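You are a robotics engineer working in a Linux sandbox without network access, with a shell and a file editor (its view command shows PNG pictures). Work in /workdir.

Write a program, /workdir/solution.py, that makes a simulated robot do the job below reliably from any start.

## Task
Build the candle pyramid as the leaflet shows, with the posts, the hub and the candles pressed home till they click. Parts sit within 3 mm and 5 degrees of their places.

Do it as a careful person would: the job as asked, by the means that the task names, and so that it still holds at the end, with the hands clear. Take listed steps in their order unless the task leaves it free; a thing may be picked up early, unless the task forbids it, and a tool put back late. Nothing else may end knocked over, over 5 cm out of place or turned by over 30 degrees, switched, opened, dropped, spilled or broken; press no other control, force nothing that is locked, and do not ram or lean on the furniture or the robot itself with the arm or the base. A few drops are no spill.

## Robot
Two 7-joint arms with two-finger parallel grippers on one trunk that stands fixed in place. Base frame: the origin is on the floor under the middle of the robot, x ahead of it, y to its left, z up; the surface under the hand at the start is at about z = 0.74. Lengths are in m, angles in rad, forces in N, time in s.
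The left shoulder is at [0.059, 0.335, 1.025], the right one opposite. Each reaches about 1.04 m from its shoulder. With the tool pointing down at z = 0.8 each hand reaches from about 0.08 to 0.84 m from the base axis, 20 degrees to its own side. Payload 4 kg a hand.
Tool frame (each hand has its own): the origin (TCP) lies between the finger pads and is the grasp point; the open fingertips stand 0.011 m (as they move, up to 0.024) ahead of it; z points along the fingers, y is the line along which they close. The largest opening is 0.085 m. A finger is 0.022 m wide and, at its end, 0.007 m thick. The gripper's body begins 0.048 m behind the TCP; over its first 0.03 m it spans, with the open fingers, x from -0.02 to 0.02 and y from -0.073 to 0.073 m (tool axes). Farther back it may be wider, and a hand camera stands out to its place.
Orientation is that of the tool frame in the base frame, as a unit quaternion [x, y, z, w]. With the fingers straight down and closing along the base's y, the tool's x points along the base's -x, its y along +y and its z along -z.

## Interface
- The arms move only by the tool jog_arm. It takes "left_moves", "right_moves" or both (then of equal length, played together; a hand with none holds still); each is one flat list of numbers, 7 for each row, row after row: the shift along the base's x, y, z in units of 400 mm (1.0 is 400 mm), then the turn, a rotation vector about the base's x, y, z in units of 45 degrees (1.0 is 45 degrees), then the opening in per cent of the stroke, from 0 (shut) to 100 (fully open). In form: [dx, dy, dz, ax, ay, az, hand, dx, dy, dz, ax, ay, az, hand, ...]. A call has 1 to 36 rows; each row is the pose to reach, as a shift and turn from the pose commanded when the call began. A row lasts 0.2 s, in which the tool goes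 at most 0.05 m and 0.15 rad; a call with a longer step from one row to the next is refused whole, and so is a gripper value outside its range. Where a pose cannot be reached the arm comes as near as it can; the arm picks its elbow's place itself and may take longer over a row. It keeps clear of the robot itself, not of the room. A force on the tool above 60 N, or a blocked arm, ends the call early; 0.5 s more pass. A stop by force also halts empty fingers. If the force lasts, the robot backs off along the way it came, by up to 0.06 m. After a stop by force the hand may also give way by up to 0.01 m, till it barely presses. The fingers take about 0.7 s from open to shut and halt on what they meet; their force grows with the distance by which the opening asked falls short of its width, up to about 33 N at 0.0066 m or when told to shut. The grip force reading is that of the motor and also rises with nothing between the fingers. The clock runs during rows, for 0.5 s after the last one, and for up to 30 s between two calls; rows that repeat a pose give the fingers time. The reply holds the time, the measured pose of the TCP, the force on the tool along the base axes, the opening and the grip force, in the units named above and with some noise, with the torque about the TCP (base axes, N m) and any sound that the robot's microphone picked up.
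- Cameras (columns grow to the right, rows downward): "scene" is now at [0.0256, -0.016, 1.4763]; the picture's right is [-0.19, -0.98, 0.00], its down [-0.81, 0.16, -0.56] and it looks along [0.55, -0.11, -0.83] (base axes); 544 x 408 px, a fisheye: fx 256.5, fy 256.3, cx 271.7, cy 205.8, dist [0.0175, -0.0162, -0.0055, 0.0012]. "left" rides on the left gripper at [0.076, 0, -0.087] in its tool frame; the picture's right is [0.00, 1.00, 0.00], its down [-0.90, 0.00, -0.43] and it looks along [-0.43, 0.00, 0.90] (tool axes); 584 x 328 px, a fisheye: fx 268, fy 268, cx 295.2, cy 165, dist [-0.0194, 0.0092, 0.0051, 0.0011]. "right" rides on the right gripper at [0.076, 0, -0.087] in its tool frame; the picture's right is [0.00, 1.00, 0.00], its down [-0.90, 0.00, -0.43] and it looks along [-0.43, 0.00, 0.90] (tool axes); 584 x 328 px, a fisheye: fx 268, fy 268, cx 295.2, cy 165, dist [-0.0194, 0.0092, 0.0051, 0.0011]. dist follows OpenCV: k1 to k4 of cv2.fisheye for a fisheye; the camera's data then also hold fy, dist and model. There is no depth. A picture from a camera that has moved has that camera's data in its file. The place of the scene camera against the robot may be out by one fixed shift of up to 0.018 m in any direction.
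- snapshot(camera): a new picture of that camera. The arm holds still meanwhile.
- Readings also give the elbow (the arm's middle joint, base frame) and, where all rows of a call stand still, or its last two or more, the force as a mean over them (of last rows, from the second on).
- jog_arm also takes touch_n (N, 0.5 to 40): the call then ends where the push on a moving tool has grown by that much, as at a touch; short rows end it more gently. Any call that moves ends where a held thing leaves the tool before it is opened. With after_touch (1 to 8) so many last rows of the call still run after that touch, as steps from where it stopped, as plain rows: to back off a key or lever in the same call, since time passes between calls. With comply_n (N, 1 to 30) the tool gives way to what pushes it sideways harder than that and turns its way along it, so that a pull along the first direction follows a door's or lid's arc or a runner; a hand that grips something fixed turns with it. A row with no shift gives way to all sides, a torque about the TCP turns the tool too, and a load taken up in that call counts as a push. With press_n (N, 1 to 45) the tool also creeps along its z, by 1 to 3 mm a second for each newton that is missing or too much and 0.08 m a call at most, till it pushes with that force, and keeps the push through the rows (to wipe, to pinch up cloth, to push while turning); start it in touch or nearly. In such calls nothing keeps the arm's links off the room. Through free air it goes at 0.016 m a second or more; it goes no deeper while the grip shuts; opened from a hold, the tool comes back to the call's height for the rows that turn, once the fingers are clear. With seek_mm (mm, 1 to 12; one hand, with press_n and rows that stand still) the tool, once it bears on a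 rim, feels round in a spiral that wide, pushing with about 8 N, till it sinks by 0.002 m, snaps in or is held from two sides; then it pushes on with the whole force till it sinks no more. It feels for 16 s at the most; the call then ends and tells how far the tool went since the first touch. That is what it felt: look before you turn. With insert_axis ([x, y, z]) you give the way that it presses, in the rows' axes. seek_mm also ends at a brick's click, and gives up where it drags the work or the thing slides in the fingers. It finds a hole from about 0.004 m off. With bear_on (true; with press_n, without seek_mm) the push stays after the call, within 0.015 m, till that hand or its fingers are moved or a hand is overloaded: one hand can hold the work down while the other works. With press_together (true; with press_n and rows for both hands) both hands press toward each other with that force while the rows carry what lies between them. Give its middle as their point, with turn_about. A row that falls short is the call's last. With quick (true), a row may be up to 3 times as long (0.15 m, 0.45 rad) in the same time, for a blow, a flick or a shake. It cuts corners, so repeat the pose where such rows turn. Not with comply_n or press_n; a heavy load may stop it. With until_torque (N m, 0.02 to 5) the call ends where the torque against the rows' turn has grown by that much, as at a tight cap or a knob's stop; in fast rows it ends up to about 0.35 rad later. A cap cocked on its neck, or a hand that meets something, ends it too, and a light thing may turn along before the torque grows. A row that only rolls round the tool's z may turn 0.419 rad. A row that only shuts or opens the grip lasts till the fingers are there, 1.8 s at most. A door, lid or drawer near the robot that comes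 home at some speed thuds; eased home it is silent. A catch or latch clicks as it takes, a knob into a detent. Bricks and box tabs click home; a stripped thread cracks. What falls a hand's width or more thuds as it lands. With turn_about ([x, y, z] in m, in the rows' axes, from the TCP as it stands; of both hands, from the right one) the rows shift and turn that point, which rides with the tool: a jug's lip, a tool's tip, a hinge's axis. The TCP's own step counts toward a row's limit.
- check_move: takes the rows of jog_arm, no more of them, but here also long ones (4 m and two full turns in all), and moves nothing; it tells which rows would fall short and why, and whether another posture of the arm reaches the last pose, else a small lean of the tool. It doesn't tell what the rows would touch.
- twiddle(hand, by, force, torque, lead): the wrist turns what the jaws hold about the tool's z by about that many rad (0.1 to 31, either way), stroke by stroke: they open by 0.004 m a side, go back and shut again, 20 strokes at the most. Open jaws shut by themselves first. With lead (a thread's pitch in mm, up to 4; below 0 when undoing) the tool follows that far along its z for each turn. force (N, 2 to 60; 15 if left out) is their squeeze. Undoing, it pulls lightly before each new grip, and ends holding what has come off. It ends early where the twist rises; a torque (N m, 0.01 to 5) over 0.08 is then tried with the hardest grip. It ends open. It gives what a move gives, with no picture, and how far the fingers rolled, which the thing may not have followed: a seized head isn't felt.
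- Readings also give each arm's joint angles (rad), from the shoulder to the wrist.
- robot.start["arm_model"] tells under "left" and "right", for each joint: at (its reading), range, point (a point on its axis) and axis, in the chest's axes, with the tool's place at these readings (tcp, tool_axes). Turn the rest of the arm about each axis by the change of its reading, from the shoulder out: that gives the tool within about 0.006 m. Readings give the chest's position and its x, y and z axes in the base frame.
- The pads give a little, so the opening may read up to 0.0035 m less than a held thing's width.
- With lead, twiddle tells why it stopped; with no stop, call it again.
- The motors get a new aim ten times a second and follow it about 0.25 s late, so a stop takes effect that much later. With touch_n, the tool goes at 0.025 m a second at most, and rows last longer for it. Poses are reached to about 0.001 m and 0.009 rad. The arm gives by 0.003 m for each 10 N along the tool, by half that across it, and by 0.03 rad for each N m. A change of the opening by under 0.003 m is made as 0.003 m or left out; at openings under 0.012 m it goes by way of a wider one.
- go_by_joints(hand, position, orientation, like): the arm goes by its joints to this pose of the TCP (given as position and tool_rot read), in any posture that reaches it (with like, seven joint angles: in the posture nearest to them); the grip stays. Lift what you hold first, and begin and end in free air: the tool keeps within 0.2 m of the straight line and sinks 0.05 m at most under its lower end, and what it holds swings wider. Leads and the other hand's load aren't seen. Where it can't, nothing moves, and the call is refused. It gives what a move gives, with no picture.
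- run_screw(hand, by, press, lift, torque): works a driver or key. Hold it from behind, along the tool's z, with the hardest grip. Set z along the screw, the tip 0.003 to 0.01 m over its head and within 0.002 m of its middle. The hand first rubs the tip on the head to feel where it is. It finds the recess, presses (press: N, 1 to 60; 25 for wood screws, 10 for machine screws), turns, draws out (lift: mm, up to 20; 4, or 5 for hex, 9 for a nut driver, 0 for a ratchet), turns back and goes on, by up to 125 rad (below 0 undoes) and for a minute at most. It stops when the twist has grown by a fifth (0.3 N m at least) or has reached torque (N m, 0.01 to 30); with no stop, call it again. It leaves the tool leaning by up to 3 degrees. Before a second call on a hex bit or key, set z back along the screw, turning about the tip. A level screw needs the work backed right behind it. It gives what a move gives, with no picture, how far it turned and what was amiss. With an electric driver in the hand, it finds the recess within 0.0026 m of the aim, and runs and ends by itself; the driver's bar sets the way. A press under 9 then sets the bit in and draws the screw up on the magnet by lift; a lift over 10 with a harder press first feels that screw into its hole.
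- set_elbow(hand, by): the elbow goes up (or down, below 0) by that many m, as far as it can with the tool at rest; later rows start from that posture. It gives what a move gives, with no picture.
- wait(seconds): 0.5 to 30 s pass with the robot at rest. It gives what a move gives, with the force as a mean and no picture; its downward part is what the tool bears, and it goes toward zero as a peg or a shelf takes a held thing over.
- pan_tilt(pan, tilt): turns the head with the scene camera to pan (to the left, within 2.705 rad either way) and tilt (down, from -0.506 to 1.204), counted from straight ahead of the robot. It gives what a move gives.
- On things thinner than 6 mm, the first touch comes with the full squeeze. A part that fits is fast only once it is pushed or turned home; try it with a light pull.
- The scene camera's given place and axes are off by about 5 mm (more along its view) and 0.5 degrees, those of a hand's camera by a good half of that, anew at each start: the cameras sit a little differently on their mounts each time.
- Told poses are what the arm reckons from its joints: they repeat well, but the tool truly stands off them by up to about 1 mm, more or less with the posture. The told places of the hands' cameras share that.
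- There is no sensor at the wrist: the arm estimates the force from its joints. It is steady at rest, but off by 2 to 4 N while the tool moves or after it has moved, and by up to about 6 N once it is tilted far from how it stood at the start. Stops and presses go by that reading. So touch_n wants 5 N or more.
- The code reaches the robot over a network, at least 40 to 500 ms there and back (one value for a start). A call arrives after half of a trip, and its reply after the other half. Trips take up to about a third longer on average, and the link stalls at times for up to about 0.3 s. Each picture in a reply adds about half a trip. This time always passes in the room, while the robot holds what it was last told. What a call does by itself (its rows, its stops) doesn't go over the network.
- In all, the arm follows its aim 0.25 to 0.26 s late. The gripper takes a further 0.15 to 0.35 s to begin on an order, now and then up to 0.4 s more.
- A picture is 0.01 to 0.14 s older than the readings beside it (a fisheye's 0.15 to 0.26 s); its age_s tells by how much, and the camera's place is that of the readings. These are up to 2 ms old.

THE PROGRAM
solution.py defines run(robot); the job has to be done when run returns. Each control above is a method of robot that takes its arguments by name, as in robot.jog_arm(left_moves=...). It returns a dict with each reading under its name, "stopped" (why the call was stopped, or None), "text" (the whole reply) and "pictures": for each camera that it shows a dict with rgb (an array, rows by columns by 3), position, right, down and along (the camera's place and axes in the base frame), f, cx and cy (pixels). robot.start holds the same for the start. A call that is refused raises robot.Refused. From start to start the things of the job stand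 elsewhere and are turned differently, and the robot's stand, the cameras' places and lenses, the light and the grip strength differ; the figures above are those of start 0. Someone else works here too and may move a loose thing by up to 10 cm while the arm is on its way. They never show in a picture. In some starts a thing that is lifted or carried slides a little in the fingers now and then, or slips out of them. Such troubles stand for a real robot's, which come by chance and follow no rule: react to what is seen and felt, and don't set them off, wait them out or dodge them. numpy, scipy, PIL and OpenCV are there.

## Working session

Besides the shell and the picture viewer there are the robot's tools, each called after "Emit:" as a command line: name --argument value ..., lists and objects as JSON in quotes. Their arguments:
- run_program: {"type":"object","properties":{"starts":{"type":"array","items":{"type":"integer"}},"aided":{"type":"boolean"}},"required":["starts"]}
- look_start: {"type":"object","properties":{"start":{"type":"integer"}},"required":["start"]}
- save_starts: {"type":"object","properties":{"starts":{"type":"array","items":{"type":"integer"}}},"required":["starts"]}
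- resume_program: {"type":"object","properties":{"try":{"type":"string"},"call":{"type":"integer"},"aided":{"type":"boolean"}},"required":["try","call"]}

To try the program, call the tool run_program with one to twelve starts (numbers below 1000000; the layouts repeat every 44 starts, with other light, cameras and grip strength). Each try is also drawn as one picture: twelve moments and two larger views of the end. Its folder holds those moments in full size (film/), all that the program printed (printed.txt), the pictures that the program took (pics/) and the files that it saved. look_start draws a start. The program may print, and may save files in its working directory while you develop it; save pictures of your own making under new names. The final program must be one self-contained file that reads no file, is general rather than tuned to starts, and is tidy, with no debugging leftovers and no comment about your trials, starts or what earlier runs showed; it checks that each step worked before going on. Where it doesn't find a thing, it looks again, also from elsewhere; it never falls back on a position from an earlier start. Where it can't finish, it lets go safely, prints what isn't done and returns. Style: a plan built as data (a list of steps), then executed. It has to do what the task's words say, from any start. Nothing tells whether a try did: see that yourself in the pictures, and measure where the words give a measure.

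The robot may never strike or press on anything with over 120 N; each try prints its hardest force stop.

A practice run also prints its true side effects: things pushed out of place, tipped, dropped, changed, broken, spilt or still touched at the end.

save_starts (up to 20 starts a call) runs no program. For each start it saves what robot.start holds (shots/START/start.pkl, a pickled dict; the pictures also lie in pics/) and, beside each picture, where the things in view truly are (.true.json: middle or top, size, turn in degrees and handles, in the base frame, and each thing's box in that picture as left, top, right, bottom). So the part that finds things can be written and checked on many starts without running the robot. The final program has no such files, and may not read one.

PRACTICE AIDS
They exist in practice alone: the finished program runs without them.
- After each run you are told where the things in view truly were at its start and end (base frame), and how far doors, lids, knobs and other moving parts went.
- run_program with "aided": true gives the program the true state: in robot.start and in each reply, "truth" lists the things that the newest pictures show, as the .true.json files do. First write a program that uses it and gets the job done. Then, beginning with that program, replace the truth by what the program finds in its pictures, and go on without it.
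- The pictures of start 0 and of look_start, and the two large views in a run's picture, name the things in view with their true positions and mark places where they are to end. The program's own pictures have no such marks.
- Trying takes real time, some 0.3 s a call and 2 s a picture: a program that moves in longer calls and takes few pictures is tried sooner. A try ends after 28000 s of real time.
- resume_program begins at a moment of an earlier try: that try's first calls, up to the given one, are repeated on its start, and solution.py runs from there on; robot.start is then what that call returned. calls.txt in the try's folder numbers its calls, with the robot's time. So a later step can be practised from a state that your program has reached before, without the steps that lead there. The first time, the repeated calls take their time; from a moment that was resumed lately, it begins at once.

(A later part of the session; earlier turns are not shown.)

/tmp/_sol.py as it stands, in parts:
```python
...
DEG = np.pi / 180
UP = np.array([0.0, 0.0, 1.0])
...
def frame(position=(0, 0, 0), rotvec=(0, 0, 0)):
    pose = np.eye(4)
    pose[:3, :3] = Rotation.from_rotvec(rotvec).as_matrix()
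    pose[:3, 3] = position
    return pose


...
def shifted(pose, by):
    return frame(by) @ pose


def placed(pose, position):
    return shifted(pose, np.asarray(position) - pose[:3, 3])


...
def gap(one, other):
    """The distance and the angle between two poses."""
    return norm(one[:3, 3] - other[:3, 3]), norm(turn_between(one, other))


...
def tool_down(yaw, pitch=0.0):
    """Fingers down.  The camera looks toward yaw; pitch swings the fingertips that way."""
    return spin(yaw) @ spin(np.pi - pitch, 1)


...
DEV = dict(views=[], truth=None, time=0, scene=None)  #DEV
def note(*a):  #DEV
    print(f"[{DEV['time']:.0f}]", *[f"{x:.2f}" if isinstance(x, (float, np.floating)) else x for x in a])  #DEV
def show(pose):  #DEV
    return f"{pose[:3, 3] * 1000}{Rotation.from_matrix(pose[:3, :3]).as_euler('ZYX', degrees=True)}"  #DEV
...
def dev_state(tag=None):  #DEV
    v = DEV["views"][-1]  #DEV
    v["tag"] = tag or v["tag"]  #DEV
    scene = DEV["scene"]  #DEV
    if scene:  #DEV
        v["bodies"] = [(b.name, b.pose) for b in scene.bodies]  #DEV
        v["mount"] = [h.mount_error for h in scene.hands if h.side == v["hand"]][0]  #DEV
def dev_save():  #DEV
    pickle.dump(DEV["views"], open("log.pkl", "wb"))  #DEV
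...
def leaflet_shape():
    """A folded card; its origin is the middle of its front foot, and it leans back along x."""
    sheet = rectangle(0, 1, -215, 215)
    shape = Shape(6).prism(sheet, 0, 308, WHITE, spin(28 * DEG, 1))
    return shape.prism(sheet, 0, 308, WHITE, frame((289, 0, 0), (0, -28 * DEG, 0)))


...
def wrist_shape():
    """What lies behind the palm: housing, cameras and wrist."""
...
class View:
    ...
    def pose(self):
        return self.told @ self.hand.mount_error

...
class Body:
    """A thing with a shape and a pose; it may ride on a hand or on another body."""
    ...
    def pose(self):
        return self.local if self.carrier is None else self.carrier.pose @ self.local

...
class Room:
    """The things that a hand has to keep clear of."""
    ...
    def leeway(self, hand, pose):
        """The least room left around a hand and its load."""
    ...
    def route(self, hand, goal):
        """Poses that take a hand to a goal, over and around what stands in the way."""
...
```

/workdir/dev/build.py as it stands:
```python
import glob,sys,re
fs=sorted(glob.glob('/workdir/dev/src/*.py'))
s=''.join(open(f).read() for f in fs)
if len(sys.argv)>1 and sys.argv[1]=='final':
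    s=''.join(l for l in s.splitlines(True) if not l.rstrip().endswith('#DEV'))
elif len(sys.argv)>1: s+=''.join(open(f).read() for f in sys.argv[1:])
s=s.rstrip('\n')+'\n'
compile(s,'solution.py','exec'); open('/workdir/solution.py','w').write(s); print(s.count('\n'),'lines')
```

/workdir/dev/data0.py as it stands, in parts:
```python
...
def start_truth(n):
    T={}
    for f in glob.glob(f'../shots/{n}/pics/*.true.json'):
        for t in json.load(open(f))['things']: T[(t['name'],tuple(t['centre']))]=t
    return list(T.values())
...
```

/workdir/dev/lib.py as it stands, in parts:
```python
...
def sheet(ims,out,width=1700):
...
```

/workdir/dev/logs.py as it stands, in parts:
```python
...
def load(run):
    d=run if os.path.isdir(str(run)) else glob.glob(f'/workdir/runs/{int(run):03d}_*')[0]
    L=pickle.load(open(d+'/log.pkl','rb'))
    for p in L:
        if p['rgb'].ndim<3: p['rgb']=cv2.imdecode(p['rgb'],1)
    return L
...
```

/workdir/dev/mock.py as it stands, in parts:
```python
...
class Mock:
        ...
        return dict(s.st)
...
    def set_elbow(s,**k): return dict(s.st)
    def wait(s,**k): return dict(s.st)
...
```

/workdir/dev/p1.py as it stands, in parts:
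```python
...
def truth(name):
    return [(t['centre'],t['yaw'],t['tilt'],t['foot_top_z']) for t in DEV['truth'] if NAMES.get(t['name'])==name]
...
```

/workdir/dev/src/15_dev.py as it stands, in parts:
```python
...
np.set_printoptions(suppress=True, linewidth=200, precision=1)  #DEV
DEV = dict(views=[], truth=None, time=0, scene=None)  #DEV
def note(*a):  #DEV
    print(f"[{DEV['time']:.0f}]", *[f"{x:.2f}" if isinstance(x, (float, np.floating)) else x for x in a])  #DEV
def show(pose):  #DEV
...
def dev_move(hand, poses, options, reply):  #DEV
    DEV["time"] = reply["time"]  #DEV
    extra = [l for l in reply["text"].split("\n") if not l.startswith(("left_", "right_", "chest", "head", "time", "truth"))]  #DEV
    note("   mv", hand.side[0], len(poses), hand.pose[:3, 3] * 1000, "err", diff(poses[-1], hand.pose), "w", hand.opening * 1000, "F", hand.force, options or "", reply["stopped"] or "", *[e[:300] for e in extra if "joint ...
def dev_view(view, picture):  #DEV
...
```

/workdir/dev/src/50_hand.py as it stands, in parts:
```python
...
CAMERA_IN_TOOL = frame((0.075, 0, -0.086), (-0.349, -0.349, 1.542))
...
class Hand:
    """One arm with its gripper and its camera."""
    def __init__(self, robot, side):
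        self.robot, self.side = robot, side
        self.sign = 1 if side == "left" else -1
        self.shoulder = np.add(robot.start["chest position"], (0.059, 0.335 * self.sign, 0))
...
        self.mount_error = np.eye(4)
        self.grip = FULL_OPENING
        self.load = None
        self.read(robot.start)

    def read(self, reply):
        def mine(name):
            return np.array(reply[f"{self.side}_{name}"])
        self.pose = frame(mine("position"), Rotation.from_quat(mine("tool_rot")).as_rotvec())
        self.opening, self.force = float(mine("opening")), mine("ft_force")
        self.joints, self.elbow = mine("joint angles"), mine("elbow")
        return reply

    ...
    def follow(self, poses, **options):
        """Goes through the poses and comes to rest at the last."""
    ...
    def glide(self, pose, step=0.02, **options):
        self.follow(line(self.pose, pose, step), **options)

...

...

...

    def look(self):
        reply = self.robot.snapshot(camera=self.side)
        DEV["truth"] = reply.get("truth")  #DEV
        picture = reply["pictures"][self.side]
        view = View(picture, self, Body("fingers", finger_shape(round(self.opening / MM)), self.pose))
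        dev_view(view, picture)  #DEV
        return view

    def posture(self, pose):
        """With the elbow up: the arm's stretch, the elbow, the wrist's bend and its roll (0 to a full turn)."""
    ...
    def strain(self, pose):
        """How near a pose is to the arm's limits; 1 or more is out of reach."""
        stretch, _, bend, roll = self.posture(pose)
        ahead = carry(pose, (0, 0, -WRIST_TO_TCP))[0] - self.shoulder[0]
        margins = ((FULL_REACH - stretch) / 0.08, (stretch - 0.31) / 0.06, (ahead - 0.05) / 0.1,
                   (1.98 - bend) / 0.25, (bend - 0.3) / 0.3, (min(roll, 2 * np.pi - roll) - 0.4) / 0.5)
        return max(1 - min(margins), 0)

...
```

```bash
cd /workdir/dev; cat > src/70_scene.py <<'E'
# ---------------------------------------------------------------- the workplace

OVER_ALL = 1.07     # at this height the hands pass over everything
# Where the left hand stands for the first pictures: x, y, yaw, pitch.  The right hand mirrors it.
SURVEY = [(0.40, 0.40, 35, 10), (0.58, 0.22, 30, 20), (0.56, 0.05, 90, 5), (0.56, 0.33, 90, 0),
          (0.60, 0.30, 180, -5), (0.42, 0.20, 180, 0), (0.56, 0.44, 270, 0), (0.56, 0.12, 270, 0)]


def aimed_at(point, yaw, pitch, distance):
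    """The tool pose whose camera looks at a point."""
    tool = tool_down(yaw, pitch)
    camera = tool @ CAMERA_IN_TOOL
    return placed(tool, point - camera[:3, 2] * distance - camera[:3, 3])


class Scene:
    """The two hands, and all that is known about the things on the mat."""

    def __init__(self, robot):
        self.robot = robot
        self.hands = [Hand(robot, "left"), Hand(robot, "right")]
        self.bodies = []
        self.floor = OVER_ALL - 0.05
        DEV["scene"] = self  #DEV

    def named(self, name):
        return [body for body in self.bodies if body.name == name]

    def other(self, hand):
        return self.hands[hand is self.hands[0]]

    def room(self, hand):
        arm = Body("arm", wrist_shape(), self.other(hand).pose)
        return Room([body for body in self.bodies if body is not hand.load] + [arm], self.floor)

    def travel(self, hand, pose):
        hand.follow(self.room(hand).route(hand, pose))

    def park(self, hand):
        if gap(hand.pose, hand.home)[0] > 0.01:
            self.travel(hand, hand.home)

    def use(self, hand):
        """Clears the table's airspace for one hand."""
        self.park(self.other(hand))
        hand.raise_elbow()

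    def survey(self):
        """Pictures of the whole mat from high above."""
        views = []
        for hand in self.hands:
            self.use(hand)
            for x, y, yaw, pitch in SURVEY:
                self.travel(hand, placed(tool_down(hand.sign * yaw * DEG, pitch * DEG), (x, hand.sign * y, OVER_ALL)))
                views.append(hand.look())
        return views


E
python3 - <<'E'
p='/workdir/dev/src/50_hand.py'; s=open(p).read()
s=s.replace('''        self.mount_error = np.eye(4)
''','''        self.home = placed(tool_down(self.sign * 60 * DEG), (0.36, self.sign * 0.56, 1.1))
        self.mount_error = np.eye(4)
''')
s=s.replace('''    def look(self):''','''    def straighten(self):
        """Rises and goes home, into the posture that the reach is reckoned for."""
        self.glide(placed(self.pose, (*self.pose[:2, 3], 1.13)))
        like = [-0.64, 0.2, 0, 1.4, 0, 1.5, self.sign * (np.pi - self.posture(self.home)[3])]
        self.read(self.robot.go_by_joints(
            hand=self.side, position=shifted(self.home, UP * 0.03)[:3, 3].tolist(), like=like,
            orientation=Rotation.from_matrix(self.home[:3, :3]).as_quat().tolist()))
        note("straight", self.joints, like, show(self.pose), self.elbow - self.posture(self.pose)[1])  #DEV

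    def raise_elbow(self):
        sag = self.posture(self.pose)[1][2] - self.elbow[2]
        if sag > 0.02:
            self.read(self.robot.set_elbow(hand=self.side, by=float(sag)))
            note("elbow", sag, self.posture(self.pose)[1][2] - self.elbow[2])  #DEV

    def look(self):''')
open(p,'w').write(s)
p='/workdir/dev/mock.py'; s=open(p).read()
s=s.replace("    def set_elbow(","""    def go_by_joints(s,hand,position,orientation,like):
        s.st[hand+'_position']=position; s.st[hand+'_tool_rot']=orientation; s.st[hand+'_joint angles']=like; return dict(s.st)
    def set_elbow(""")
open(p,'w').write(s)
E
cat > g1.py <<'E'

def near_pose(s,hand,point,yaw,pitch,dist):
    room=s.room(hand)
    o=sorted((abs(dy)/40+abs(dp)/15+abs(dd)/.05,dy,dp,dd) for dy in range(-180,180,15) for dp in (0,10,-10,20,-20,-30,-40) for dd in (0,.04,-.04,.08))
    for _,dy,dp,dd in o:
        p=aimed_at(point,yaw+dy*DEG,pitch+dp*DEG,dist+dd)
        if hand.strain(p)<0.8 and room.leeway(hand,p)>0.03: return p
def run(robot):
    try: go(robot)
    finally: dev_save()
def go(robot):
    s=Scene(robot)
    for h in s.hands: h.straighten()
    for h in s.hands:
        print([round(h.strain(placed(tool_down(h.sign * yaw * DEG, pitch * DEG), (x, h.sign * y, OVER_ALL))),2) for x,y,yaw,pitch in SURVEY])
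    s.survey()
    T=DEV['truth'] or pickle.load(open('/tmp/truth.pkl','rb')); s.floor=0.78
    for t in T:
        c=t['centre']
        for n,sh in (('stage spindle',spindle_shape),('turned post',post_shape),('snowman',snowman_shape),('fir tree',tree_shape),('red candle',candle_shape)):
            if t['name']==n: s.bodies.append(Body('x',sh(),frame((c[0],c[1],0.745))))
        if t['name']=='pyramid base': base=np.array(c); s.bodies.append(Body('leaflet',leaflet_shape(),frame((c[0]+0.15,c[1]-0.07,0.74)))); s.bodies.append(Body('leaflet',leaflet_shape(),frame((c[0]+0.15,c[1]+0.07,0.74))))
    odd=[t for t in T if t['name']=='wooden vane' and not (30<t['tilt']<34 and t['centre'][2]<.749) and not(t['tilt']<3 and abs(t['centre'][2]-.764)<.0011)]
    hand=s.hands[1]
    for t in odd+[t for t in T if t['name']=='wooden vane' and t not in odd][:1]:
        for yaw in (-30,-150,-270):
            s.travel(hand,near_pose(s,hand,np.array(t['centre']),yaw*DEG,0,0.2)); hand.look(); dev_state('vane')
    for hand in s.hands[::-1]:
        s.use(hand)
        for yaw,pitch,d in ((30,10,.26),(100,5,.2),(180,-15,.22),(265,0,.25)):
            s.travel(hand,near_pose(s,hand,base,hand.sign*yaw*DEG,pitch*DEG,d)); hand.look(); dev_state('base')
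E
python3 -c "
from data0 import *
pickle.dump(start_truth(0),open('/tmp/truth.pkl','wb'))"; python3 build.py g1.py; time python3 mock.py 0 | cut -c1-130 | tail -45
```

```text
926 lines
[2]    mv l 7 [ 484.4  246.6 1130. ] err [0. 0. 0.][ 0. -0. -0.] w 85.00 F [0. 0. 0.]   
[2] straight [-0.6  0.2  0.   1.4  0.   1.5  2.7] [-0.64, 0.2, 0, 1.4, 0, 1.5, np.float64(2.7370981267589563)] [ 360.  560. 1130.]
[4]    mv r 7 [ 510.4 -186.1 1130. ] err [0. 0. 0.][ 0. -0. -0.] w 85.00 F [0. 0. 0.]   
[4] straight [-0.6  0.2  0.   1.4  0.   1.5  2.7] [-0.64, 0.2, 0, 1.4, 0, 1.5, np.float64(2.735819205066302)] [ 360. -560. 1130.][
[np.float64(0.76), 0, np.float64(0.66), 0, 0, 0, 0, np.float64(0.19)]
[np.float64(0.75), 0, np.float64(0.66), 0, 0, 0, 0, np.float64(0.19)]
[6]    mv r 7 [ 360. -560. 1100.] err [0. 0. 0.][ 0.  0. -0.] w 85.00 F [0. 0. 0.]   
[9]    mv l 12 [ 400.  400. 1070.] err [0. 0. 0.][-0.  0.  0.] w 85.00 F [0. 0. 0.]   
[13]    mv l 13 [ 580.  220. 1070.] err [0. 0. 0.][ 0. -0.  0.] w 85.00 F [0. 0. 0.]   
[17]    mv l 18 [ 560.   50. 1070.] err [0. 0. 0.][ 0. -0. -0.] w 85.00 F [0. 0. 0.]   
[20]    mv l 13 [ 560.  330. 1070.] err [0. 0. 0.][-0.  0.  0.] w 85.00 F [0. 0. 0.]   
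[25]    mv l 20 [ 600.  300. 1070.] err [0. 0. 0.][0. 0. 0.] w 85.00 F [0. 0. 0.]   
[28]    mv l 11 [ 420.  200. 1070.] err [0. 0. 0.][-0.  0.  0.] w 85.00 F [0. 0. 0.]   
[33]    mv l 20 [ 560.  440. 1070.] err [0. 0. 0.][-0.  0.  0.] w 85.00 F [0. 0. 0.]   
[36]    mv l 14 [ 560.  120. 1070.] err [0. 0. 0.][ 0.  0. -0.] w 85.00 F [0. 0. 0.]   
[42]    mv l 24 [ 418.1  432.3 1091.3] err [0. 0. 0.][-0.  0. -0.] w 85.00 F [0. 0. 0.]   
[45]    mv l 13 [ 360.  560. 1100.] err [0. 0. 0.][-0. -0. -0.] w 85.00 F [0. 0. 0.]   
[48]    mv r 12 [ 400. -400. 1070.] err [0. 0. 0.][0. 0. 0.] w 85.00 F [0. 0. 0.]   
[51]    mv r 13 [ 580. -220. 1070.] err [0. 0. 0.][-0. -0.  0.] w 85.00 F [0. 0. 0.]   
[56]    mv r 18 [ 560.  -50. 1070.] err [ 0. -0.  0.][-0. -0.  0.] w 85.00 F [0. 0. 0.]   
[59]    mv r 13 [ 560. -330. 1070.] err [ 0. -0.  0.][ 0.  0. -0.] w 85.00 F [0. 0. 0.]   
[64]    mv r 20 [ 600. -300. 1070.] err [0. 0. 0.][-0.  0. -0.] w 85.00 F [0. 0. 0.]   
[66]    mv r 11 [ 420. -200. 1070.] err [0. 0. 0.][ 0.  0. -0.] w 85.00 F [0. 0. 0.]   
[71]    mv r 20 [ 560. -440. 1070.] err [0. 0. 0.][ 0.  0. -0.] w 85.00 F [0. 0. 0.]   
[75]    mv r 14 [ 560. -120. 1070.] err [0. 0. 0.][ 0. -0.  0.] w 85.00 F [0. 0. 0.]   
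[80]    mv r 24 [ 460.3 -208.9  933.9] err [0. 0. 0.][ 0. -0.  0.] w 85.00 F [0. 0. 0.]   
[84]    mv r 17 [ 401.4 -261.5  853.5] err [0. 0. 0.][0. 0. 0.] w 85.00 F [0. 0. 0.]   
[90]    mv r 24 [ 420.6 -261.4  853.5] err [0. 0. 0.][ 0.  0. -0.] w 85.00 F [0. 0. 0.]   
[95]    mv r 24 [ 411.  -278.1  853.5] err [0. 0. 0.][ 0.  0. -0.] w 85.00 F [0. 0. 0.]   
[101]    mv r 24 [ 392.9 -440.1  845. ] err [0. 0. 0.][0. 0. 0.] w 85.00 F [0. 0. 0.]   
[104]    mv r 13 [ 385.4 -506.4  841.5] err [0. 0. 0.][-0. -0.  0.] w 85.00 F [0. 0. 0.]   
[109]    mv r 20 [ 400.6 -510.4  841.5] err [0. 0. 0.][ 0. -0. -0.] w 85.00 F [0. 0. 0.]   
[114]    mv r 24 [ 391.  -527.1  841.5] err [0. 0. 0.][ 0.  0. -0.] w 85.00 F [0. 0. 0.]   
[120]    mv r 24 [ 482.1 -262.4  875.7] err [0. 0. 0.][0. 0. 0.] w 85.00 F [0. 0. 0.]   
[124]    mv r 19 [544.1 -81.9 899. ] err [0. 0. 0.][ 0. -0. -0.] w 85.00 F [0. 0. 0.]   
[129]    mv r 18 [601.3 -94.  852.2] err [0. 0. 0.][-0.  0. -0.] w 85.00 F [0. 0. 0.]   
[134]    mv r 21 [ 587.9 -113.   872.8] err [0. 0. 0.][-0.  0.  0.] w 85.00 F [0. 0. 0.]   
[138]    mv r 21 [ 600.9 -145.5  898.6] err [0. 0. 0.][ 0. -0. -0.] w 85.00 F [0. 0. 0.]   
[144]    mv r 24 [ 424.2 -449.5 1046.3] err [0. 0. 0.][ 0.  0. -0.] w 85.00 F [0. 0. 0.]   
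[147]    mv r 12 [ 360. -560. 1100.] err [0. 0. 0.][-0. -0. -0.] w 85.00 F [0. 0. 0.]   
[152]    mv l 24 [ 524.  -124.2  905.7] err [0. 0. 0.][-0.  0.  0.] w 85.00 F [0. 0. 0.]   
[154]    mv l 3 [ 544.2 -144.1  899. ] err [0. 0. 0.][ 0. -0. -0.] w 85.00 F [0. 0. 0.]   
[158]    mv l 19 [ 598.5 -115.8  854.1] err [0. 0. 0.][-0.  0.  0.] w 85.00 F [0. 0. 0.]   
[163]    mv l 20 [ 587.9 -113.   872.8] err [0. 0. 0.][ 0.  0. -0.] w 85.00 F [0. 0. 0.]   
[168]    mv l 22 [602.9 -56.8 890.9] err [0. 0. 0.][-0. -0.  0.] w 85.00 F [0. 0. 0.]   
real	0m3.060s
user	0m2.508s
sys	0m0.192s
```

```bash
cd /workdir/dev; python3 - <<'E'
p='src/15_dev.py'; s=open(p).read()
s=s.replace("""for x in a])  #DEV""","""for x in a], file=DEV["out"], flush=True)  #DEV""").replace("scene=None)  #DEV","scene=None, out=open('notes.txt', 'w') if __name__ != 'lib' else None)  #DEV")
s=s.replace("""if not l.startswith(("left_", "right_", "chest", "head", "time", "truth"))""","""if not l.startswith(("left_", "right_", "chest", "head", "time", "truth", "stopped"))""").replace("""reply["stopped"] or "", *""","""(reply["stopped"] or "")[:75], *""")
open(p,'w').write(s)
E
sed -i '/print(\[round(h.strain/d' g1.py; python3 - <<'E'
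p='/workdir/dev/g1.py'; s=open(p).read()
s=s.replace("    for h in s.hands:\n    s.survey()","    s.survey()"); open(p,'w').write(s)
E
python3 build.py g1.py; python3 mock.py 0; tail -2 /tmp/mock/notes.txt
```

```text
924 lines
[163]    mv l 20 [ 587.9 -113.   872.8] err [0. 0. 0.][ 0.  0. -0.] w 85.00 F [0. 0. 0.]   
[168]    mv l 22 [602.9 -56.8 890.9] err [0. 0. 0.][-0. -0.  0.] w 85.00 F [0. 0. 0.]   
```

Emit:
run_program --starts '[0,1,3,4,5,11,15,16,17,18,19,14]' --aided true

```text
start 0: the program ran to its end; ended at 175 s after 73 calls; force stops 0; side effects: none; picture: runs/013_start0/film.png
truly, at the start (base frame, m): pyramid base middle [0.598, -0.113, 0.759], turned -82.0 degrees; stage spindle middle [0.772, 0.177, 0.841], turned -163.0 degrees; snowman middle [0.412, 0.009, 0.771], turned -18.0 degrees; fir tree middle [0.424, 0.243, 0.77], turned 26.0 degrees; fir tree middle [0.382, 0.122, 0.77], turned -101.0 degrees; cross beam middle [0.351, -0.116, 0.746], turned 88.0 degrees; wooden vane middle [0.411, -0.267, 0.759], turned 114.0 degrees; wooden vane middle [0.391, -0.516, 0.747], turned -86.0 degrees; wooden vane middle [0.423, -0.4, 0.764], turned 0.0 degrees; wooden vane middle [0.48, -0.531, 0.747], turned -70.0 degrees; wooden vane middle [0.618, -0.307, 0.747], turned -131.0 degrees; wooden vane middle [0.683, -0.462, 0.747], turned -140.0 degrees; turned post middle [0.61, 0.27, 0.827], turned -90.0 degrees; turned post middle [0.61, 0.215, 0.827], turned -90.0 degrees; vane hub middle [0.513, 0.103, 0.758], turned 173.0 degrees; red candle middle [0.498, 0.35, 0.781], turned -94.0 degrees
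truly, at the end (base frame, m): pyramid base middle [0.598, -0.113, 0.759], turned -82.0 degrees; stage spindle middle [0.772, 0.177, 0.841], turned -163.0 degrees; snowman middle [0.412, 0.009, 0.771], turned -18.0 degrees; fir tree middle [0.424, 0.243, 0.77], turned 26.0 degrees; fir tree middle [0.382, 0.122, 0.77], turned -101.0 degrees; cross beam middle [0.351, -0.116, 0.746], turned 88.0 degrees; wooden vane middle [0.411, -0.267, 0.759], turned 114.0 degrees; wooden vane middle [0.391, -0.516, 0.747], turned -86.0 degrees; wooden vane middle [0.423, -0.4, 0.764], turned 0.0 degrees; wooden vane middle [0.48, -0.531, 0.747], turned -70.0 degrees; wooden vane middle [0.618, -0.307, 0.747], turned -131.0 degrees; wooden vane middle [0.683, -0.462, 0.747], turned -140.0 degrees; turned post middle [0.61, 0.27, 0.827], turned -90.0 degrees; turned post middle [0.61, 0.215, 0.827], turned -90.0 degrees; vane hub middle [0.513, 0.103, 0.758], turned 173.0 degrees; red candle middle [0.498, 0.35, 0.781], turned -94.0 degrees

start 1: the program ran to its end; ended at 204 s after 72 calls; force stops 0; side effects: none; picture: runs/013_start1/film.png
truly, at the start (base frame, m): pyramid base middle [0.565, 0.023, 0.759], turned 85.0 degrees; stage spindle middle [0.752, 0.274, 0.841], turned 83.0 degrees; snowman middle [0.403, 0.352, 0.771], turned -52.0 degrees; fir tree middle [0.65, 0.493, 0.77], turned -100.0 degrees; fir tree middle [0.424, 0.175, 0.77], turned -20.0 degrees; cross beam middle [0.373, 0.021, 0.746], turned -78.0 degrees; wooden vane middle [0.424, -0.121, 0.764], turned 0.0 degrees; wooden vane middle [0.414, -0.252, 0.76], turned 43.0 degrees; wooden vane middle [0.473, -0.347, 0.747], turned -172.0 degrees; wooden vane middle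 [0.628, -0.127, 0.747], turned -17.0 degrees; wooden vane middle [0.571, -0.19, 0.764], turned 0.0 degrees; wooden vane middle [0.662, -0.237, 0.747], turned 67.0 degrees; turned post middle [0.578, 0.378, 0.827], turned -83.0 degrees; turned post middle [0.585, 0.324, 0.827], turned -83.0 degrees; vane hub middle [0.459, 0.251, 0.758], turned -97.0 degrees; red candle middle [0.494, 0.502, 0.781], turned -91.0 degrees
truly, at the end (base frame, m): pyramid base middle [0.565, 0.023, 0.759], turned 85.0 degrees; stage spindle middle [0.752, 0.274, 0.841], turned 83.0 degrees; snowman middle [0.403, 0.352, 0.771], turned -52.0 degrees; fir tree middle [0.424, 0.175, 0.77], turned -20.0 degrees; cross beam middle [0.373, 0.021, 0.746], turned -78.0 degrees; wooden vane middle [0.424, -0.121, 0.764], turned 0.0 degrees; wooden vane middle [0.414, -0.252, 0.76], turned 43.0 degrees; wooden vane middle [0.473, -0.347, 0.747], turned -172.0 degrees; wooden vane middle [0.628, -0.127, 0.747], turned -17.0 degrees; wooden vane middle [0.571, -0.19, 0.764], turned 0.0 degrees; wooden vane middle [0.662, -0.237, 0.747], turned 67.0 degrees; turned post middle [0.578, 0.378, 0.827], turned -83.0 degrees; turned post middle [0.585, 0.324, 0.827], turned -83.0 degrees; vane hub middle [0.459, 0.251, 0.758], turned -97.0 degrees; red candle middle [0.492, 0.37, 0.781], turned -91.0 degrees; spindle holder middle [0.59, 0.284, 0.749], turned -83.0 degrees

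start 3: the program ran to its end; ended at 183 s after 73 calls; force stops 0; side effects: none; picture: runs/013_start3/film.png
truly, at the start (base frame, m): pyramid base middle [0.597, -0.1, 0.759], turned -96.0 degrees; stage spindle middle [0.621, 0.127, 0.845], turned -105.0 degrees; snowman middle [0.542, 0.214, 0.771], turned -2.0 degrees; fir tree middle [0.379, 0.277, 0.77], turned 77.0 degrees; fir tree middle [0.536, 0.391, 0.77], turned 60.0 degrees; cross beam middle [0.369, -0.036, 0.746], turned -90.0 degrees; wooden vane middle [0.414, -0.221, 0.752], turned 169.0 degrees; wooden vane middle [0.398, -0.492, 0.747], turned -97.0 degrees; wooden vane middle [0.409, -0.387, 0.764], turned -17.0 degrees; wooden vane middle [0.626, -0.272, 0.747], turned 162.0 degrees; wooden vane middle [0.533, -0.5, 0.747], turned -174.0 degrees; wooden vane middle [0.676, -0.405, 0.747], turned 177.0 degrees; turned post middle [0.661, 0.277, 0.827], turned -105.0 degrees; turned post middle [0.647, 0.224, 0.827], turned -105.0 degrees; vane hub middle [0.449, 0.078, 0.758], turned 29.0 degrees; red candle middle [0.49, 0.301, 0.781], turned -90.0 degrees
truly, at the end (base frame, m): pyramid base middle [0.597, -0.1, 0.759], turned -96.0 degrees; stage spindle middle [0.621, 0.127, 0.845], turned -105.0 degrees; snowman middle [0.542, 0.214, 0.771], turned -2.0 degrees; fir tree middle [0.379, 0.277, 0.77], turned 77.0 degrees; cross beam middle [0.369, -0.036, 0.746], turned -90.0 degrees; wooden vane middle [0.414, -0.221, 0.752], turned 169.0 degrees; wooden vane middle [0.398, -0.492, 0.747], turned -97.0 degrees; wooden vane middle [0.409, -0.387, 0.764], turned -17.0 degrees; wooden vane middle [0.626, -0.272, 0.747], turned 162.0 degrees; wooden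 vane middle [0.533, -0.5, 0.747], turned -174.0 degrees; wooden vane middle [0.676, -0.405, 0.747], turned 177.0 degrees; turned post middle [0.661, 0.277, 0.827], turned -105.0 degrees; turned post middle [0.647, 0.224, 0.827], turned -105.0 degrees; vane hub middle [0.449, 0.078, 0.758], turned 29.0 degrees; red candle middle [0.49, 0.301, 0.781], turned -90.0 degrees; red candle middle [0.49, 0.257, 0.781], turned -90.0 degrees

start 4: the program ran to its end; ended at 209 s after 72 calls; force stops 0; side effects: none; picture: runs/013_start4/film.png
truly, at the start (base frame, m): pyramid base middle [0.533, 0.008, 0.759], turned -97.0 degrees; stage spindle middle [0.765, 0.242, 0.841], turned 36.0 degrees; snowman middle [0.404, 0.334, 0.771], turned -74.0 degrees; fir tree middle [0.565, 0.472, 0.77], turned -80.0 degrees; fir tree middle [0.34, 0.151, 0.77], turned -45.0 degrees; cross beam middle [0.369, 0.016, 0.746], turned -81.0 degrees; wooden vane middle [0.401, -0.165, 0.764], turned -3.0 degrees; wooden vane middle [0.398, -0.225, 0.764], turned -3.0 degrees; wooden vane middle [0.395, -0.285, 0.764], turned -3.0 degrees; wooden vane middle [0.658, -0.233, 0.747], turned -128.0 degrees; wooden vane middle [0.514, -0.388, 0.747], turned -144.0 degrees; wooden vane middle [0.541, -0.171, 0.753], turned 89.0 degrees; turned post middle [0.602, 0.396, 0.827], turned -91.0 degrees; turned post middle [0.601, 0.341, 0.827], turned -91.0 degrees; vane hub middle [0.466, 0.184, 0.758], turned -99.0 degrees; red candle middle [0.46, 0.425, 0.781], turned -88.0 degrees
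truly, at the end (base frame, m): pyramid base middle [0.533, 0.008, 0.759], turned -97.0 degrees; stage spindle middle [0.765, 0.242, 0.841], turned 36.0 degrees; snowman middle [0.404, 0.334, 0.771], turned -74.0 degrees; fir tree middle [0.565, 0.472, 0.77], turned -80.0 degrees; fir tree middle [0.34, 0.151, 0.77], turned -45.0 degrees; cross beam middle [0.369, 0.016, 0.746], turned -81.0 degrees; wooden vane middle [0.401, -0.165, 0.764], turned -3.0 degrees; wooden vane middle [0.398, -0.225, 0.764], turned -3.0 degrees; wooden vane middle [0.395, -0.285, 0.764], turned -3.0 degrees; wooden vane middle [0.658, -0.233, 0.747], turned -128.0 degrees; wooden vane middle [0.514, -0.388, 0.747], turned -144.0 degrees; wooden vane middle [0.541, -0.171, 0.753], turned 89.0 degrees; vane hub middle [0.466, 0.184, 0.758], turned -99.0 degrees; red candle middle [0.46, 0.425, 0.781], turned -88.0 degrees; red candle middle [0.461, 0.381, 0.781], turned -88.0 degrees; red candle middle [0.462, 0.337, 0.781], turned -88.0 degrees

start 5: the program ran to its end; ended at 184 s after 73 calls; force stops 0; side effects: none; picture: runs/013_start5/film.png
truly, at the start (base frame, m): pyramid base middle [0.628, -0.135, 0.759], turned -96.0 degrees; stage spindle middle [0.765, 0.163, 0.841], turned 18.0 degrees; snowman middle [0.448, -0.241, 0.771], turned -110.0 degrees; fir tree middle [0.448, 0.191, 0.77], turned 64.0 degrees; fir tree middle [0.448, 0.036, 0.77], turned -138.0 degrees; cross beam middle [0.435, -0.096, 0.746], turned -114.0 degrees; wooden vane middle [0.483, -0.538, 0.747], turned -13.0 degrees; wooden vane middle [0.489, -0.375, 0.764], turned 0.0 degrees; wooden vane middle [0.613, -0.558, 0.747], turned -21.0 degrees; wooden vane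 middle [0.618, -0.308, 0.751], turned -40.0 degrees; wooden vane middle [0.739, -0.316, 0.747], turned -113.0 degrees; wooden vane middle [0.709, -0.458, 0.747], turned -121.0 degrees; turned post middle [0.656, 0.219, 0.827], turned -92.0 degrees; turned post middle [0.654, 0.164, 0.827], turned -92.0 degrees; vane hub middle [0.527, 0.053, 0.758], turned -83.0 degrees; red candle middle [0.536, 0.285, 0.781], turned -84.0 degrees
truly, at the end (base frame, m): pyramid base middle [0.628, -0.135, 0.759], turned -96.0 degrees; stage spindle middle [0.765, 0.163, 0.841], turned 18.0 degrees; snowman middle [0.448, -0.241, 0.771], turned -110.0 degrees; fir tree middle [0.448, 0.191, 0.77], turned 64.0 degrees; fir tree middle [0.448, 0.036, 0.77], turned -138.0 degrees; cross beam middle [0.435, -0.096, 0.746], turned -114.0 degrees; wooden vane middle [0.483, -0.538, 0.747], turned -13.0 degrees; wooden vane middle [0.489, -0.375, 0.764], turned 0.0 degrees; wooden vane middle [0.613, -0.558, 0.747], turned -21.0 degrees; wooden vane middle [0.618, -0.308, 0.751], turned -40.0 degrees; wooden vane middle [0.739, -0.316, 0.747], turned -113.0 degrees; wooden vane middle [0.709, -0.458, 0.747], turned -121.0 degrees; turned post middle [0.656, 0.219, 0.827], turned -92.0 degrees; turned post middle [0.654, 0.164, 0.827], turned -92.0 degrees; vane hub middle [0.527, 0.053, 0.758], turned -83.0 degrees; red candle middle [0.536, 0.285, 0.781], turned -84.0 degrees

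start 11: the program ran to its end; ended at 215 s after 72 calls; force stops 0; side effects: none; picture: runs/013_start11/film.png
truly, at the start (base frame, m): pyramid base middle [0.645, 0.012, 0.759], turned -89.0 degrees; stage spindle middle [0.417, 0.31, 0.841], turned 86.0 degrees; snowman middle [0.625, 0.298, 0.771], turned 147.0 degrees; fir tree middle [0.432, 0.416, 0.77], turned -158.0 degrees; fir tree middle [0.438, 0.203, 0.77], turned 37.0 degrees; cross beam middle [0.461, -0.011, 0.746], turned -101.0 degrees; wooden vane middle [0.466, -0.167, 0.764], turned -3.0 degrees; wooden vane middle [0.499, -0.268, 0.747], turned -103.0 degrees; wooden vane middle [0.536, -0.452, 0.747], turned 21.0 degrees; wooden vane middle [0.662, -0.14, 0.751], turned -50.0 degrees; wooden vane middle [0.569, -0.367, 0.747], turned -23.0 degrees; wooden vane middle [0.803, -0.27, 0.747], turned -64.0 degrees; turned post middle [0.699, 0.397, 0.827], turned -87.0 degrees; turned post middle [0.702, 0.342, 0.827], turned -87.0 degrees; vane hub middle [0.572, 0.215, 0.758], turned -88.0 degrees; red candle middle [0.51, 0.434, 0.781], turned -87.0 degrees
truly, at the end (base frame, m): pyramid base middle [0.645, 0.012, 0.759], turned -89.0 degrees; stage spindle middle [0.417, 0.31, 0.841], turned 86.0 degrees; snowman middle [0.625, 0.298, 0.771], turned 147.0 degrees; fir tree middle [0.438, 0.203, 0.77], turned 37.0 degrees; cross beam middle [0.461, -0.011, 0.746], turned -101.0 degrees; wooden vane middle [0.466, -0.167, 0.764], turned -3.0 degrees; wooden vane middle [0.499, -0.268, 0.747], turned -103.0 degrees; wooden vane middle [0.536, -0.452, 0.747], turned 21.0 degrees; wooden vane middle [0.662, -0.14, 0.751], turned -50.0 degrees; wooden vane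 middle [0.569, -0.367, 0.747], turned -23.0 degrees; wooden vane middle [0.803, -0.27, 0.747], turned -64.0 degrees; turned post middle [0.699, 0.397, 0.827], turned -87.0 degrees; vane hub middle [0.572, 0.215, 0.758], turned -88.0 degrees; red candle middle [0.514, 0.346, 0.781], turned -87.0 degrees; red candle middle [0.516, 0.302, 0.781], turned -87.0 degrees; leaflet middle [0.891, 0.049, 0.873], turned -90.0 degrees

start 15: the program ran to its end; ended at 216 s after 80 calls; force stops 0; side effects: none; picture: runs/013_start15/film.png
truly, at the start (base frame, m): pyramid base middle [0.7, 0.02, 0.759], turned -5.0 degrees; stage spindle middle [0.948, 0.249, 0.841], turned -53.0 degrees; snowman middle [0.539, -0.105, 0.771], turned 103.0 degrees; fir tree middle [0.508, 0.407, 0.77], turned 32.0 degrees; fir tree middle [0.526, 0.335, 0.77], turned -21.0 degrees; cross beam middle [0.501, 0.095, 0.746], turned -92.0 degrees; wooden vane middle [0.587, -0.323, 0.752], turned 111.0 degrees; wooden vane middle [0.476, -0.256, 0.747], turned -96.0 degrees; wooden vane middle [0.544, -0.449, 0.747], turned -113.0 degrees; wooden vane middle [0.791, -0.14, 0.747], turned -26.0 degrees; wooden vane middle [0.809, -0.322, 0.747], turned -104.0 degrees; wooden vane middle [0.69, -0.326, 0.76], turned 27.0 degrees; turned post middle [0.718, 0.404, 0.827], turned -85.0 degrees; turned post middle [0.722, 0.349, 0.827], turned -85.0 degrees; vane hub middle [0.606, 0.182, 0.758], turned 0.0 degrees; red candle middle [0.584, 0.4, 0.781], turned -91.0 degrees
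truly, at the end (base frame, m): pyramid base middle [0.7, 0.02, 0.759], turned -5.0 degrees; stage spindle middle [0.948, 0.249, 0.841], turned -53.0 degrees; snowman middle [0.539, -0.105, 0.771], turned 103.0 degrees; fir tree middle [0.508, 0.407, 0.77], turned 32.0 degrees; fir tree middle [0.526, 0.335, 0.77], turned -21.0 degrees; cross beam middle [0.501, 0.095, 0.746], turned -92.0 degrees; wooden vane middle [0.587, -0.323, 0.752], turned 111.0 degrees; wooden vane middle [0.476, -0.256, 0.747], turned -96.0 degrees; wooden vane middle [0.544, -0.449, 0.747], turned -113.0 degrees; wooden vane middle [0.791, -0.14, 0.747], turned -26.0 degrees; wooden vane middle [0.809, -0.322, 0.747], turned -104.0 degrees; wooden vane middle [0.69, -0.326, 0.76], turned 27.0 degrees; turned post middle [0.718, 0.404, 0.827], turned -85.0 degrees; vane hub middle [0.606, 0.182, 0.758], turned 0.0 degrees; red candle middle [0.584, 0.4, 0.781], turned -91.0 degrees; red candle middle [0.583, 0.356, 0.781], turned -91.0 degrees

start 16: the program ran to its end; ended at 210 s after 75 calls; force stops 0; side effects: none; picture: runs/013_start16/film.png
truly, at the start (base frame, m): pyramid base middle [0.51, 0.01, 0.759], turned -90.0 degrees; stage spindle middle [0.579, 0.254, 0.845], turned -81.0 degrees; snowman middle [0.663, -0.047, 0.771], turned -18.0 degrees; fir tree middle [0.454, 0.19, 0.77], turned 77.0 degrees; fir tree middle [0.309, 0.343, 0.77], turned -21.0 degrees; cross beam middle [0.331, 0.015, 0.746], turned 63.0 degrees; wooden vane middle [0.4, -0.181, 0.747], turned -100.0 degrees; wooden vane middle [0.277, -0.259, 0.751], turned 80.0 degrees; wooden vane middle [0.502, -0.431, 0.747], turned -21.0 degrees; wooden vane middle [0.613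, -0.158, 0.747], turned -39.0 degrees; wooden vane middle [0.514, -0.237, 0.764], turned 3.0 degrees; wooden vane middle [0.517, -0.297, 0.764], turned 3.0 degrees; turned post middle [0.556, 0.407, 0.827], turned -81.0 degrees; turned post middle [0.564, 0.353, 0.827], turned -81.0 degrees; vane hub middle [0.346, 0.436, 0.758], turned -62.0 degrees; red candle middle [0.447, 0.414, 0.781], turned -88.0 degrees
truly, at the end (base frame, m): pyramid base middle [0.51, 0.01, 0.759], turned -90.0 degrees; stage spindle middle [0.579, 0.254, 0.845], turned -81.0 degrees; snowman middle [0.663, -0.047, 0.771], turned -18.0 degrees; fir tree middle [0.454, 0.19, 0.77], turned 77.0 degrees; fir tree middle [0.309, 0.343, 0.77], turned -21.0 degrees; cross beam middle [0.331, 0.015, 0.746], turned 63.0 degrees; wooden vane middle [0.4, -0.181, 0.747], turned -100.0 degrees; wooden vane middle [0.277, -0.259, 0.751], turned 80.0 degrees; wooden vane middle [0.502, -0.431, 0.747], turned -21.0 degrees; wooden vane middle [0.613, -0.158, 0.747], turned -39.0 degrees; wooden vane middle [0.514, -0.237, 0.764], turned 3.0 degrees; wooden vane middle [0.517, -0.297, 0.764], turned 3.0 degrees; turned post middle [0.556, 0.407, 0.827], turned -81.0 degrees; turned post middle [0.564, 0.353, 0.827], turned -81.0 degrees; red candle middle [0.449, 0.371, 0.781], turned -88.0 degrees; red candle middle [0.453, 0.283, 0.781], turned -88.0 degrees

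start 17: the program ran to its end; ended at 196 s after 73 calls; force stops 0; side effects: none; picture: runs/013_start17/film.png
truly, at the start (base frame, m): pyramid base middle [0.656, 0.022, 0.759], turned -91.0 degrees; stage spindle middle [0.785, 0.477, 0.841], turned -3.0 degrees; snowman middle [0.492, 0.306, 0.771], turned 102.0 degrees; fir tree middle [0.541, 0.254, 0.77], turned 79.0 degrees; fir tree middle [0.887, 0.176, 0.77], turned 64.0 degrees; cross beam middle [0.491, 0.029, 0.746], turned -84.0 degrees; wooden vane middle [0.444, -0.157, 0.753], turned -100.0 degrees; wooden vane middle [0.729, -0.35, 0.747], turned -48.0 degrees; wooden vane middle [0.507, -0.259, 0.764], turned -10.0 degrees; wooden vane middle [0.763, -0.14, 0.747], turned 160.0 degrees; wooden vane middle [0.61, -0.393, 0.747], turned 180.0 degrees; wooden vane middle [0.497, -0.344, 0.747], turned 11.0 degrees; turned post middle [0.685, 0.372, 0.827], turned -86.0 degrees; turned post middle [0.688, 0.317, 0.827], turned -86.0 degrees; vane hub middle [0.498, 0.418, 0.758], turned 49.0 degrees; red candle middle [0.6, 0.398, 0.781], turned -89.0 degrees
truly, at the end (base frame, m): pyramid base middle [0.656, 0.022, 0.759], turned -91.0 degrees; snowman middle [0.492, 0.306, 0.771], turned 102.0 degrees; fir tree middle [0.541, 0.254, 0.77], turned 79.0 degrees; fir tree middle [0.887, 0.176, 0.77], turned 64.0 degrees; cross beam middle [0.491, 0.029, 0.746], turned -84.0 degrees; wooden vane middle [0.444, -0.157, 0.753], turned -100.0 degrees; wooden vane middle [0.729, -0.35, 0.747], turned -48.0 degrees; wooden vane middle [0.507, -0.259, 0.764], turned -10.0 degrees; wooden vane middle [0.763, -0.14, 0.747], turned 160.0 degrees; wooden vane middle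 [0.61, -0.393, 0.747], turned 180.0 degrees; wooden vane middle [0.497, -0.344, 0.747], turned 11.0 degrees; turned post middle [0.685, 0.372, 0.827], turned -86.0 degrees; turned post middle [0.688, 0.317, 0.827], turned -86.0 degrees; red candle middle [0.602, 0.31, 0.781], turned -89.0 degrees; red candle middle [0.603, 0.266, 0.781], turned -89.0 degrees; spindle holder middle [0.691, 0.277, 0.749], turned -86.0 degrees

start 18: the program ran to its end; ended at 196 s after 73 calls; force stops 0; side effects: none; picture: runs/013_start18/film.png
truly, at the start (base frame, m): pyramid base middle [0.654, -0.143, 0.759], turned -90.0 degrees; stage spindle middle [0.854, 0.145, 0.841], turned 163.0 degrees; snowman middle [0.466, 0.07, 0.771], turned -12.0 degrees; fir tree middle [0.644, 0.134, 0.77], turned -21.0 degrees; fir tree middle [0.49, 0.245, 0.77], turned 37.0 degrees; cross beam middle [0.508, -0.154, 0.746], turned 85.0 degrees; wooden vane middle [0.485, -0.283, 0.747], turned 166.0 degrees; wooden vane middle [0.515, -0.373, 0.758], turned 121.0 degrees; wooden vane middle [0.557, -0.551, 0.747], turned -28.0 degrees; wooden vane middle [0.755, -0.325, 0.747], turned -98.0 degrees; wooden vane middle [0.664, -0.382, 0.764], turned 5.0 degrees; wooden vane middle [0.67, -0.442, 0.764], turned 5.0 degrees; turned post middle [0.71, 0.22, 0.827], turned -90.0 degrees; turned post middle [0.71, 0.165, 0.827], turned -90.0 degrees; vane hub middle [0.58, 0.03, 0.758], turned -62.0 degrees; red candle middle [0.577, 0.259, 0.781], turned -99.0 degrees
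truly, at the end (base frame, m): pyramid base middle [0.654, -0.143, 0.759], turned -90.0 degrees; stage spindle middle [0.854, 0.145, 0.841], turned 163.0 degrees; snowman middle [0.466, 0.07, 0.771], turned -12.0 degrees; fir tree middle [0.644, 0.134, 0.77], turned -21.0 degrees; fir tree middle [0.49, 0.245, 0.77], turned 37.0 degrees; cross beam middle [0.508, -0.154, 0.746], turned 85.0 degrees; wooden vane middle [0.485, -0.283, 0.747], turned 166.0 degrees; wooden vane middle [0.515, -0.373, 0.758], turned 121.0 degrees; wooden vane middle [0.557, -0.551, 0.747], turned -28.0 degrees; wooden vane middle [0.755, -0.325, 0.747], turned -98.0 degrees; wooden vane middle [0.664, -0.382, 0.764], turned 5.0 degrees; wooden vane middle [0.67, -0.442, 0.764], turned 5.0 degrees; turned post middle [0.71, 0.22, 0.827], turned -90.0 degrees; turned post middle [0.71, 0.165, 0.827], turned -90.0 degrees; vane hub middle [0.58, 0.03, 0.758], turned -62.0 degrees; red candle middle [0.577, 0.259, 0.781], turned -99.0 degrees

start 19: the program ran to its end; ended at 179 s after 76 calls; force stops 0; side effects: none; picture: runs/013_start19/film.png
truly, at the start (base frame, m): pyramid base middle [0.542, -0.146, 0.759], turned 164.0 degrees; stage spindle middle [0.329, 0.232, 0.841], turned 137.0 degrees; snowman middle [0.345, 0.073, 0.771], turned 115.0 degrees; fir tree middle [0.338, -0.03, 0.77], turned 125.0 degrees; fir tree middle [0.567, 0.336, 0.77], turned 35.0 degrees; cross beam middle [0.361, -0.146, 0.746], turned 110.0 degrees; wooden vane middle [0.276, -0.266, 0.747], turned 65.0 degrees; wooden vane middle [0.525, -0.563, 0.747], turned 34.0 degrees; wooden vane middle [0.331, -0.54, 0.752], turned 12.0 degrees; wooden vane middle [0.51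, -0.328, 0.764], turned 13.0 degrees; wooden vane middle [0.523, -0.387, 0.764], turned 13.0 degrees; wooden vane middle [0.537, -0.445, 0.764], turned 13.0 degrees; turned post middle [0.542, 0.214, 0.827], turned -86.0 degrees; turned post middle [0.545, 0.159, 0.827], turned -86.0 degrees; vane hub middle [0.441, 0.035, 0.758], turned -90.0 degrees; red candle middle [0.442, 0.262, 0.781], turned -85.0 degrees
truly, at the end (base frame, m): pyramid base middle [0.542, -0.146, 0.759], turned 164.0 degrees; stage spindle middle [0.329, 0.232, 0.841], turned 137.0 degrees; snowman middle [0.345, 0.073, 0.771], turned 115.0 degrees; fir tree middle [0.338, -0.03, 0.77], turned 125.0 degrees; cross beam middle [0.361, -0.146, 0.746], turned 110.0 degrees; wooden vane middle [0.276, -0.266, 0.747], turned 65.0 degrees; wooden vane middle [0.525, -0.563, 0.747], turned 34.0 degrees; wooden vane middle [0.331, -0.54, 0.752], turned 12.0 degrees; wooden vane middle [0.51, -0.328, 0.764], turned 13.0 degrees; wooden vane middle [0.523, -0.387, 0.764], turned 13.0 degrees; wooden vane middle [0.537, -0.445, 0.764], turned 13.0 degrees; turned post middle [0.542, 0.214, 0.827], turned -86.0 degrees; turned post middle [0.545, 0.159, 0.827], turned -86.0 degrees; vane hub middle [0.441, 0.035, 0.758], turned -90.0 degrees; red candle middle [0.442, 0.262, 0.781], turned -85.0 degrees; red candle middle [0.446, 0.219, 0.781], turned -85.0 degrees

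start 14: the program ran to its end; ended at 168 s after 67 calls; force stops 0; side effects: none; picture: runs/013_start14/film.png
truly, at the start (base frame, m): pyramid base middle [0.673, -0.099, 0.759], turned 2.0 degrees; stage spindle middle [0.77, 0.103, 0.845], turned -84.0 degrees; snowman middle [0.527, 0.364, 0.771], turned 35.0 degrees; fir tree middle [0.484, -0.201, 0.77], turned 24.0 degrees; fir tree middle [0.578, 0.095, 0.77], turned 170.0 degrees; cross beam middle [0.52, -0.036, 0.746], turned -76.0 degrees; wooden vane middle [0.562, -0.275, 0.764], turned -2.0 degrees; wooden vane middle [0.56, -0.335, 0.764], turned -2.0 degrees; wooden vane middle [0.61, -0.445, 0.747], turned 77.0 degrees; wooden vane middle [0.806, -0.326, 0.747], turned 106.0 degrees; wooden vane middle [0.672, -0.491, 0.747], turned -100.0 degrees; wooden vane middle [0.836, -0.45, 0.747], turned 80.0 degrees; turned post middle [0.755, 0.258, 0.827], turned -84.0 degrees; turned post middle [0.76, 0.203, 0.827], turned -84.0 degrees; vane hub middle [0.575, 0.227, 0.758], turned 152.0 degrees; red candle middle [0.667, 0.31, 0.781], turned -87.0 degrees
truly, at the end (base frame, m): pyramid base middle [0.673, -0.099, 0.759], turned 2.0 degrees; stage spindle middle [0.77, 0.103, 0.845], turned -84.0 degrees; snowman middle [0.527, 0.364, 0.771], turned 35.0 degrees; fir tree middle [0.484, -0.201, 0.77], turned 24.0 degrees; fir tree middle [0.578, 0.095, 0.77], turned 170.0 degrees; cross beam middle [0.52, -0.036, 0.746], turned -76.0 degrees; wooden vane middle [0.562, -0.275, 0.764], turned -2.0 degrees; wooden vane middle [0.56, -0.335, 0.764], turned -2.0 degrees; wooden vane middle [0.61, -0.445, 0.747], turned 77.0 degrees; wooden vane middle [0.806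, -0.326, 0.747], turned 106.0 degrees; wooden vane middle [0.672, -0.491, 0.747], turned -100.0 degrees; wooden vane middle [0.836, -0.45, 0.747], turned 80.0 degrees; turned post middle [0.755, 0.258, 0.827], turned -84.0 degrees; turned post middle [0.76, 0.203, 0.827], turned -84.0 degrees; vane hub middle [0.575, 0.227, 0.758], turned 152.0 degrees; spindle holder middle [0.764, 0.163, 0.749], turned -84.0 degrees
```

```bash
cd /workdir/dev; grep -h straight ../runs/013*/notes.txt | cut -c1-50,95-200 | head -8; grep -h "elbow\|out of reach" ../runs/013*/notes.txt | head; cat > t23.py <<'E'
from logs import *
L=load(f'/workdir/runs/013_start{sys.argv[1]}')
sheet([cv2.resize(p['rgb'][...,::-1],None,fx=.74,fy=.74,interpolation=cv2.INTER_AREA) for p in L[:16]],'../v/a.png',1760)
E
python3 t23.py 17
```

```text
[2] straight [-0.7  0.1 -0.   1.4  0.   1.6  2.8] 70981267589563)] [ 359.1  560.4 1130.5][-119.9    0.1 -179.8] [-0.  0.  0.]
[6] straight [-0.7  0.1 -0.   1.4  0.   1.6  2.8] 5819205066302)] [ 359.7 -560.3 1130.4][120.3   0.2 179.7] [-0. -0.  0.]
[3] straight [-0.6  0.2  0.   1.4  0.   1.6  2.8] 62996186101674)] [ 360.5  559.9 1130.2][-119.9    0.1  179.9] [-0.  0.  0.]
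[22] straight [-0.7  0.1 -0.   1.4 -0.   1.6  2.8]362996186101674)] [ 359.7 -560.7 1130.1][119.7   0.1 179.8] [-0. -0.  0.]
[2] straight [-0.6  0.2  0.   1.4 -0.   1.6  2.8] 61403334549794)] [ 360.6  560.4 1129.9][-119.7   -0.  -180. ] [ 0. -0.  0.]
[22] straight [-0.7  0.1 -0.   1.4 -0.   1.6  2.8]3614033345498)] [ 359.8 -560.1 1130.1][119.7  -0.  179.7] [-0. -0.  0.]
[2] straight [-0.7  0.2 -0.   1.4  0.   1.6  2.7] 61403334549794)] [ 359.9  560.2 1130.2][-119.7    0.1 -179.9] [-0.  0.  0.]
[7] straight [-0.7  0.2 -0.   1.4  0.   1.6  2.7] 614033345498)] [ 359.7 -559.7 1130.2][ 120.1    0.1 -179.9] [-0. -0.  0.]
[151] elbow 0.06 0.00
```

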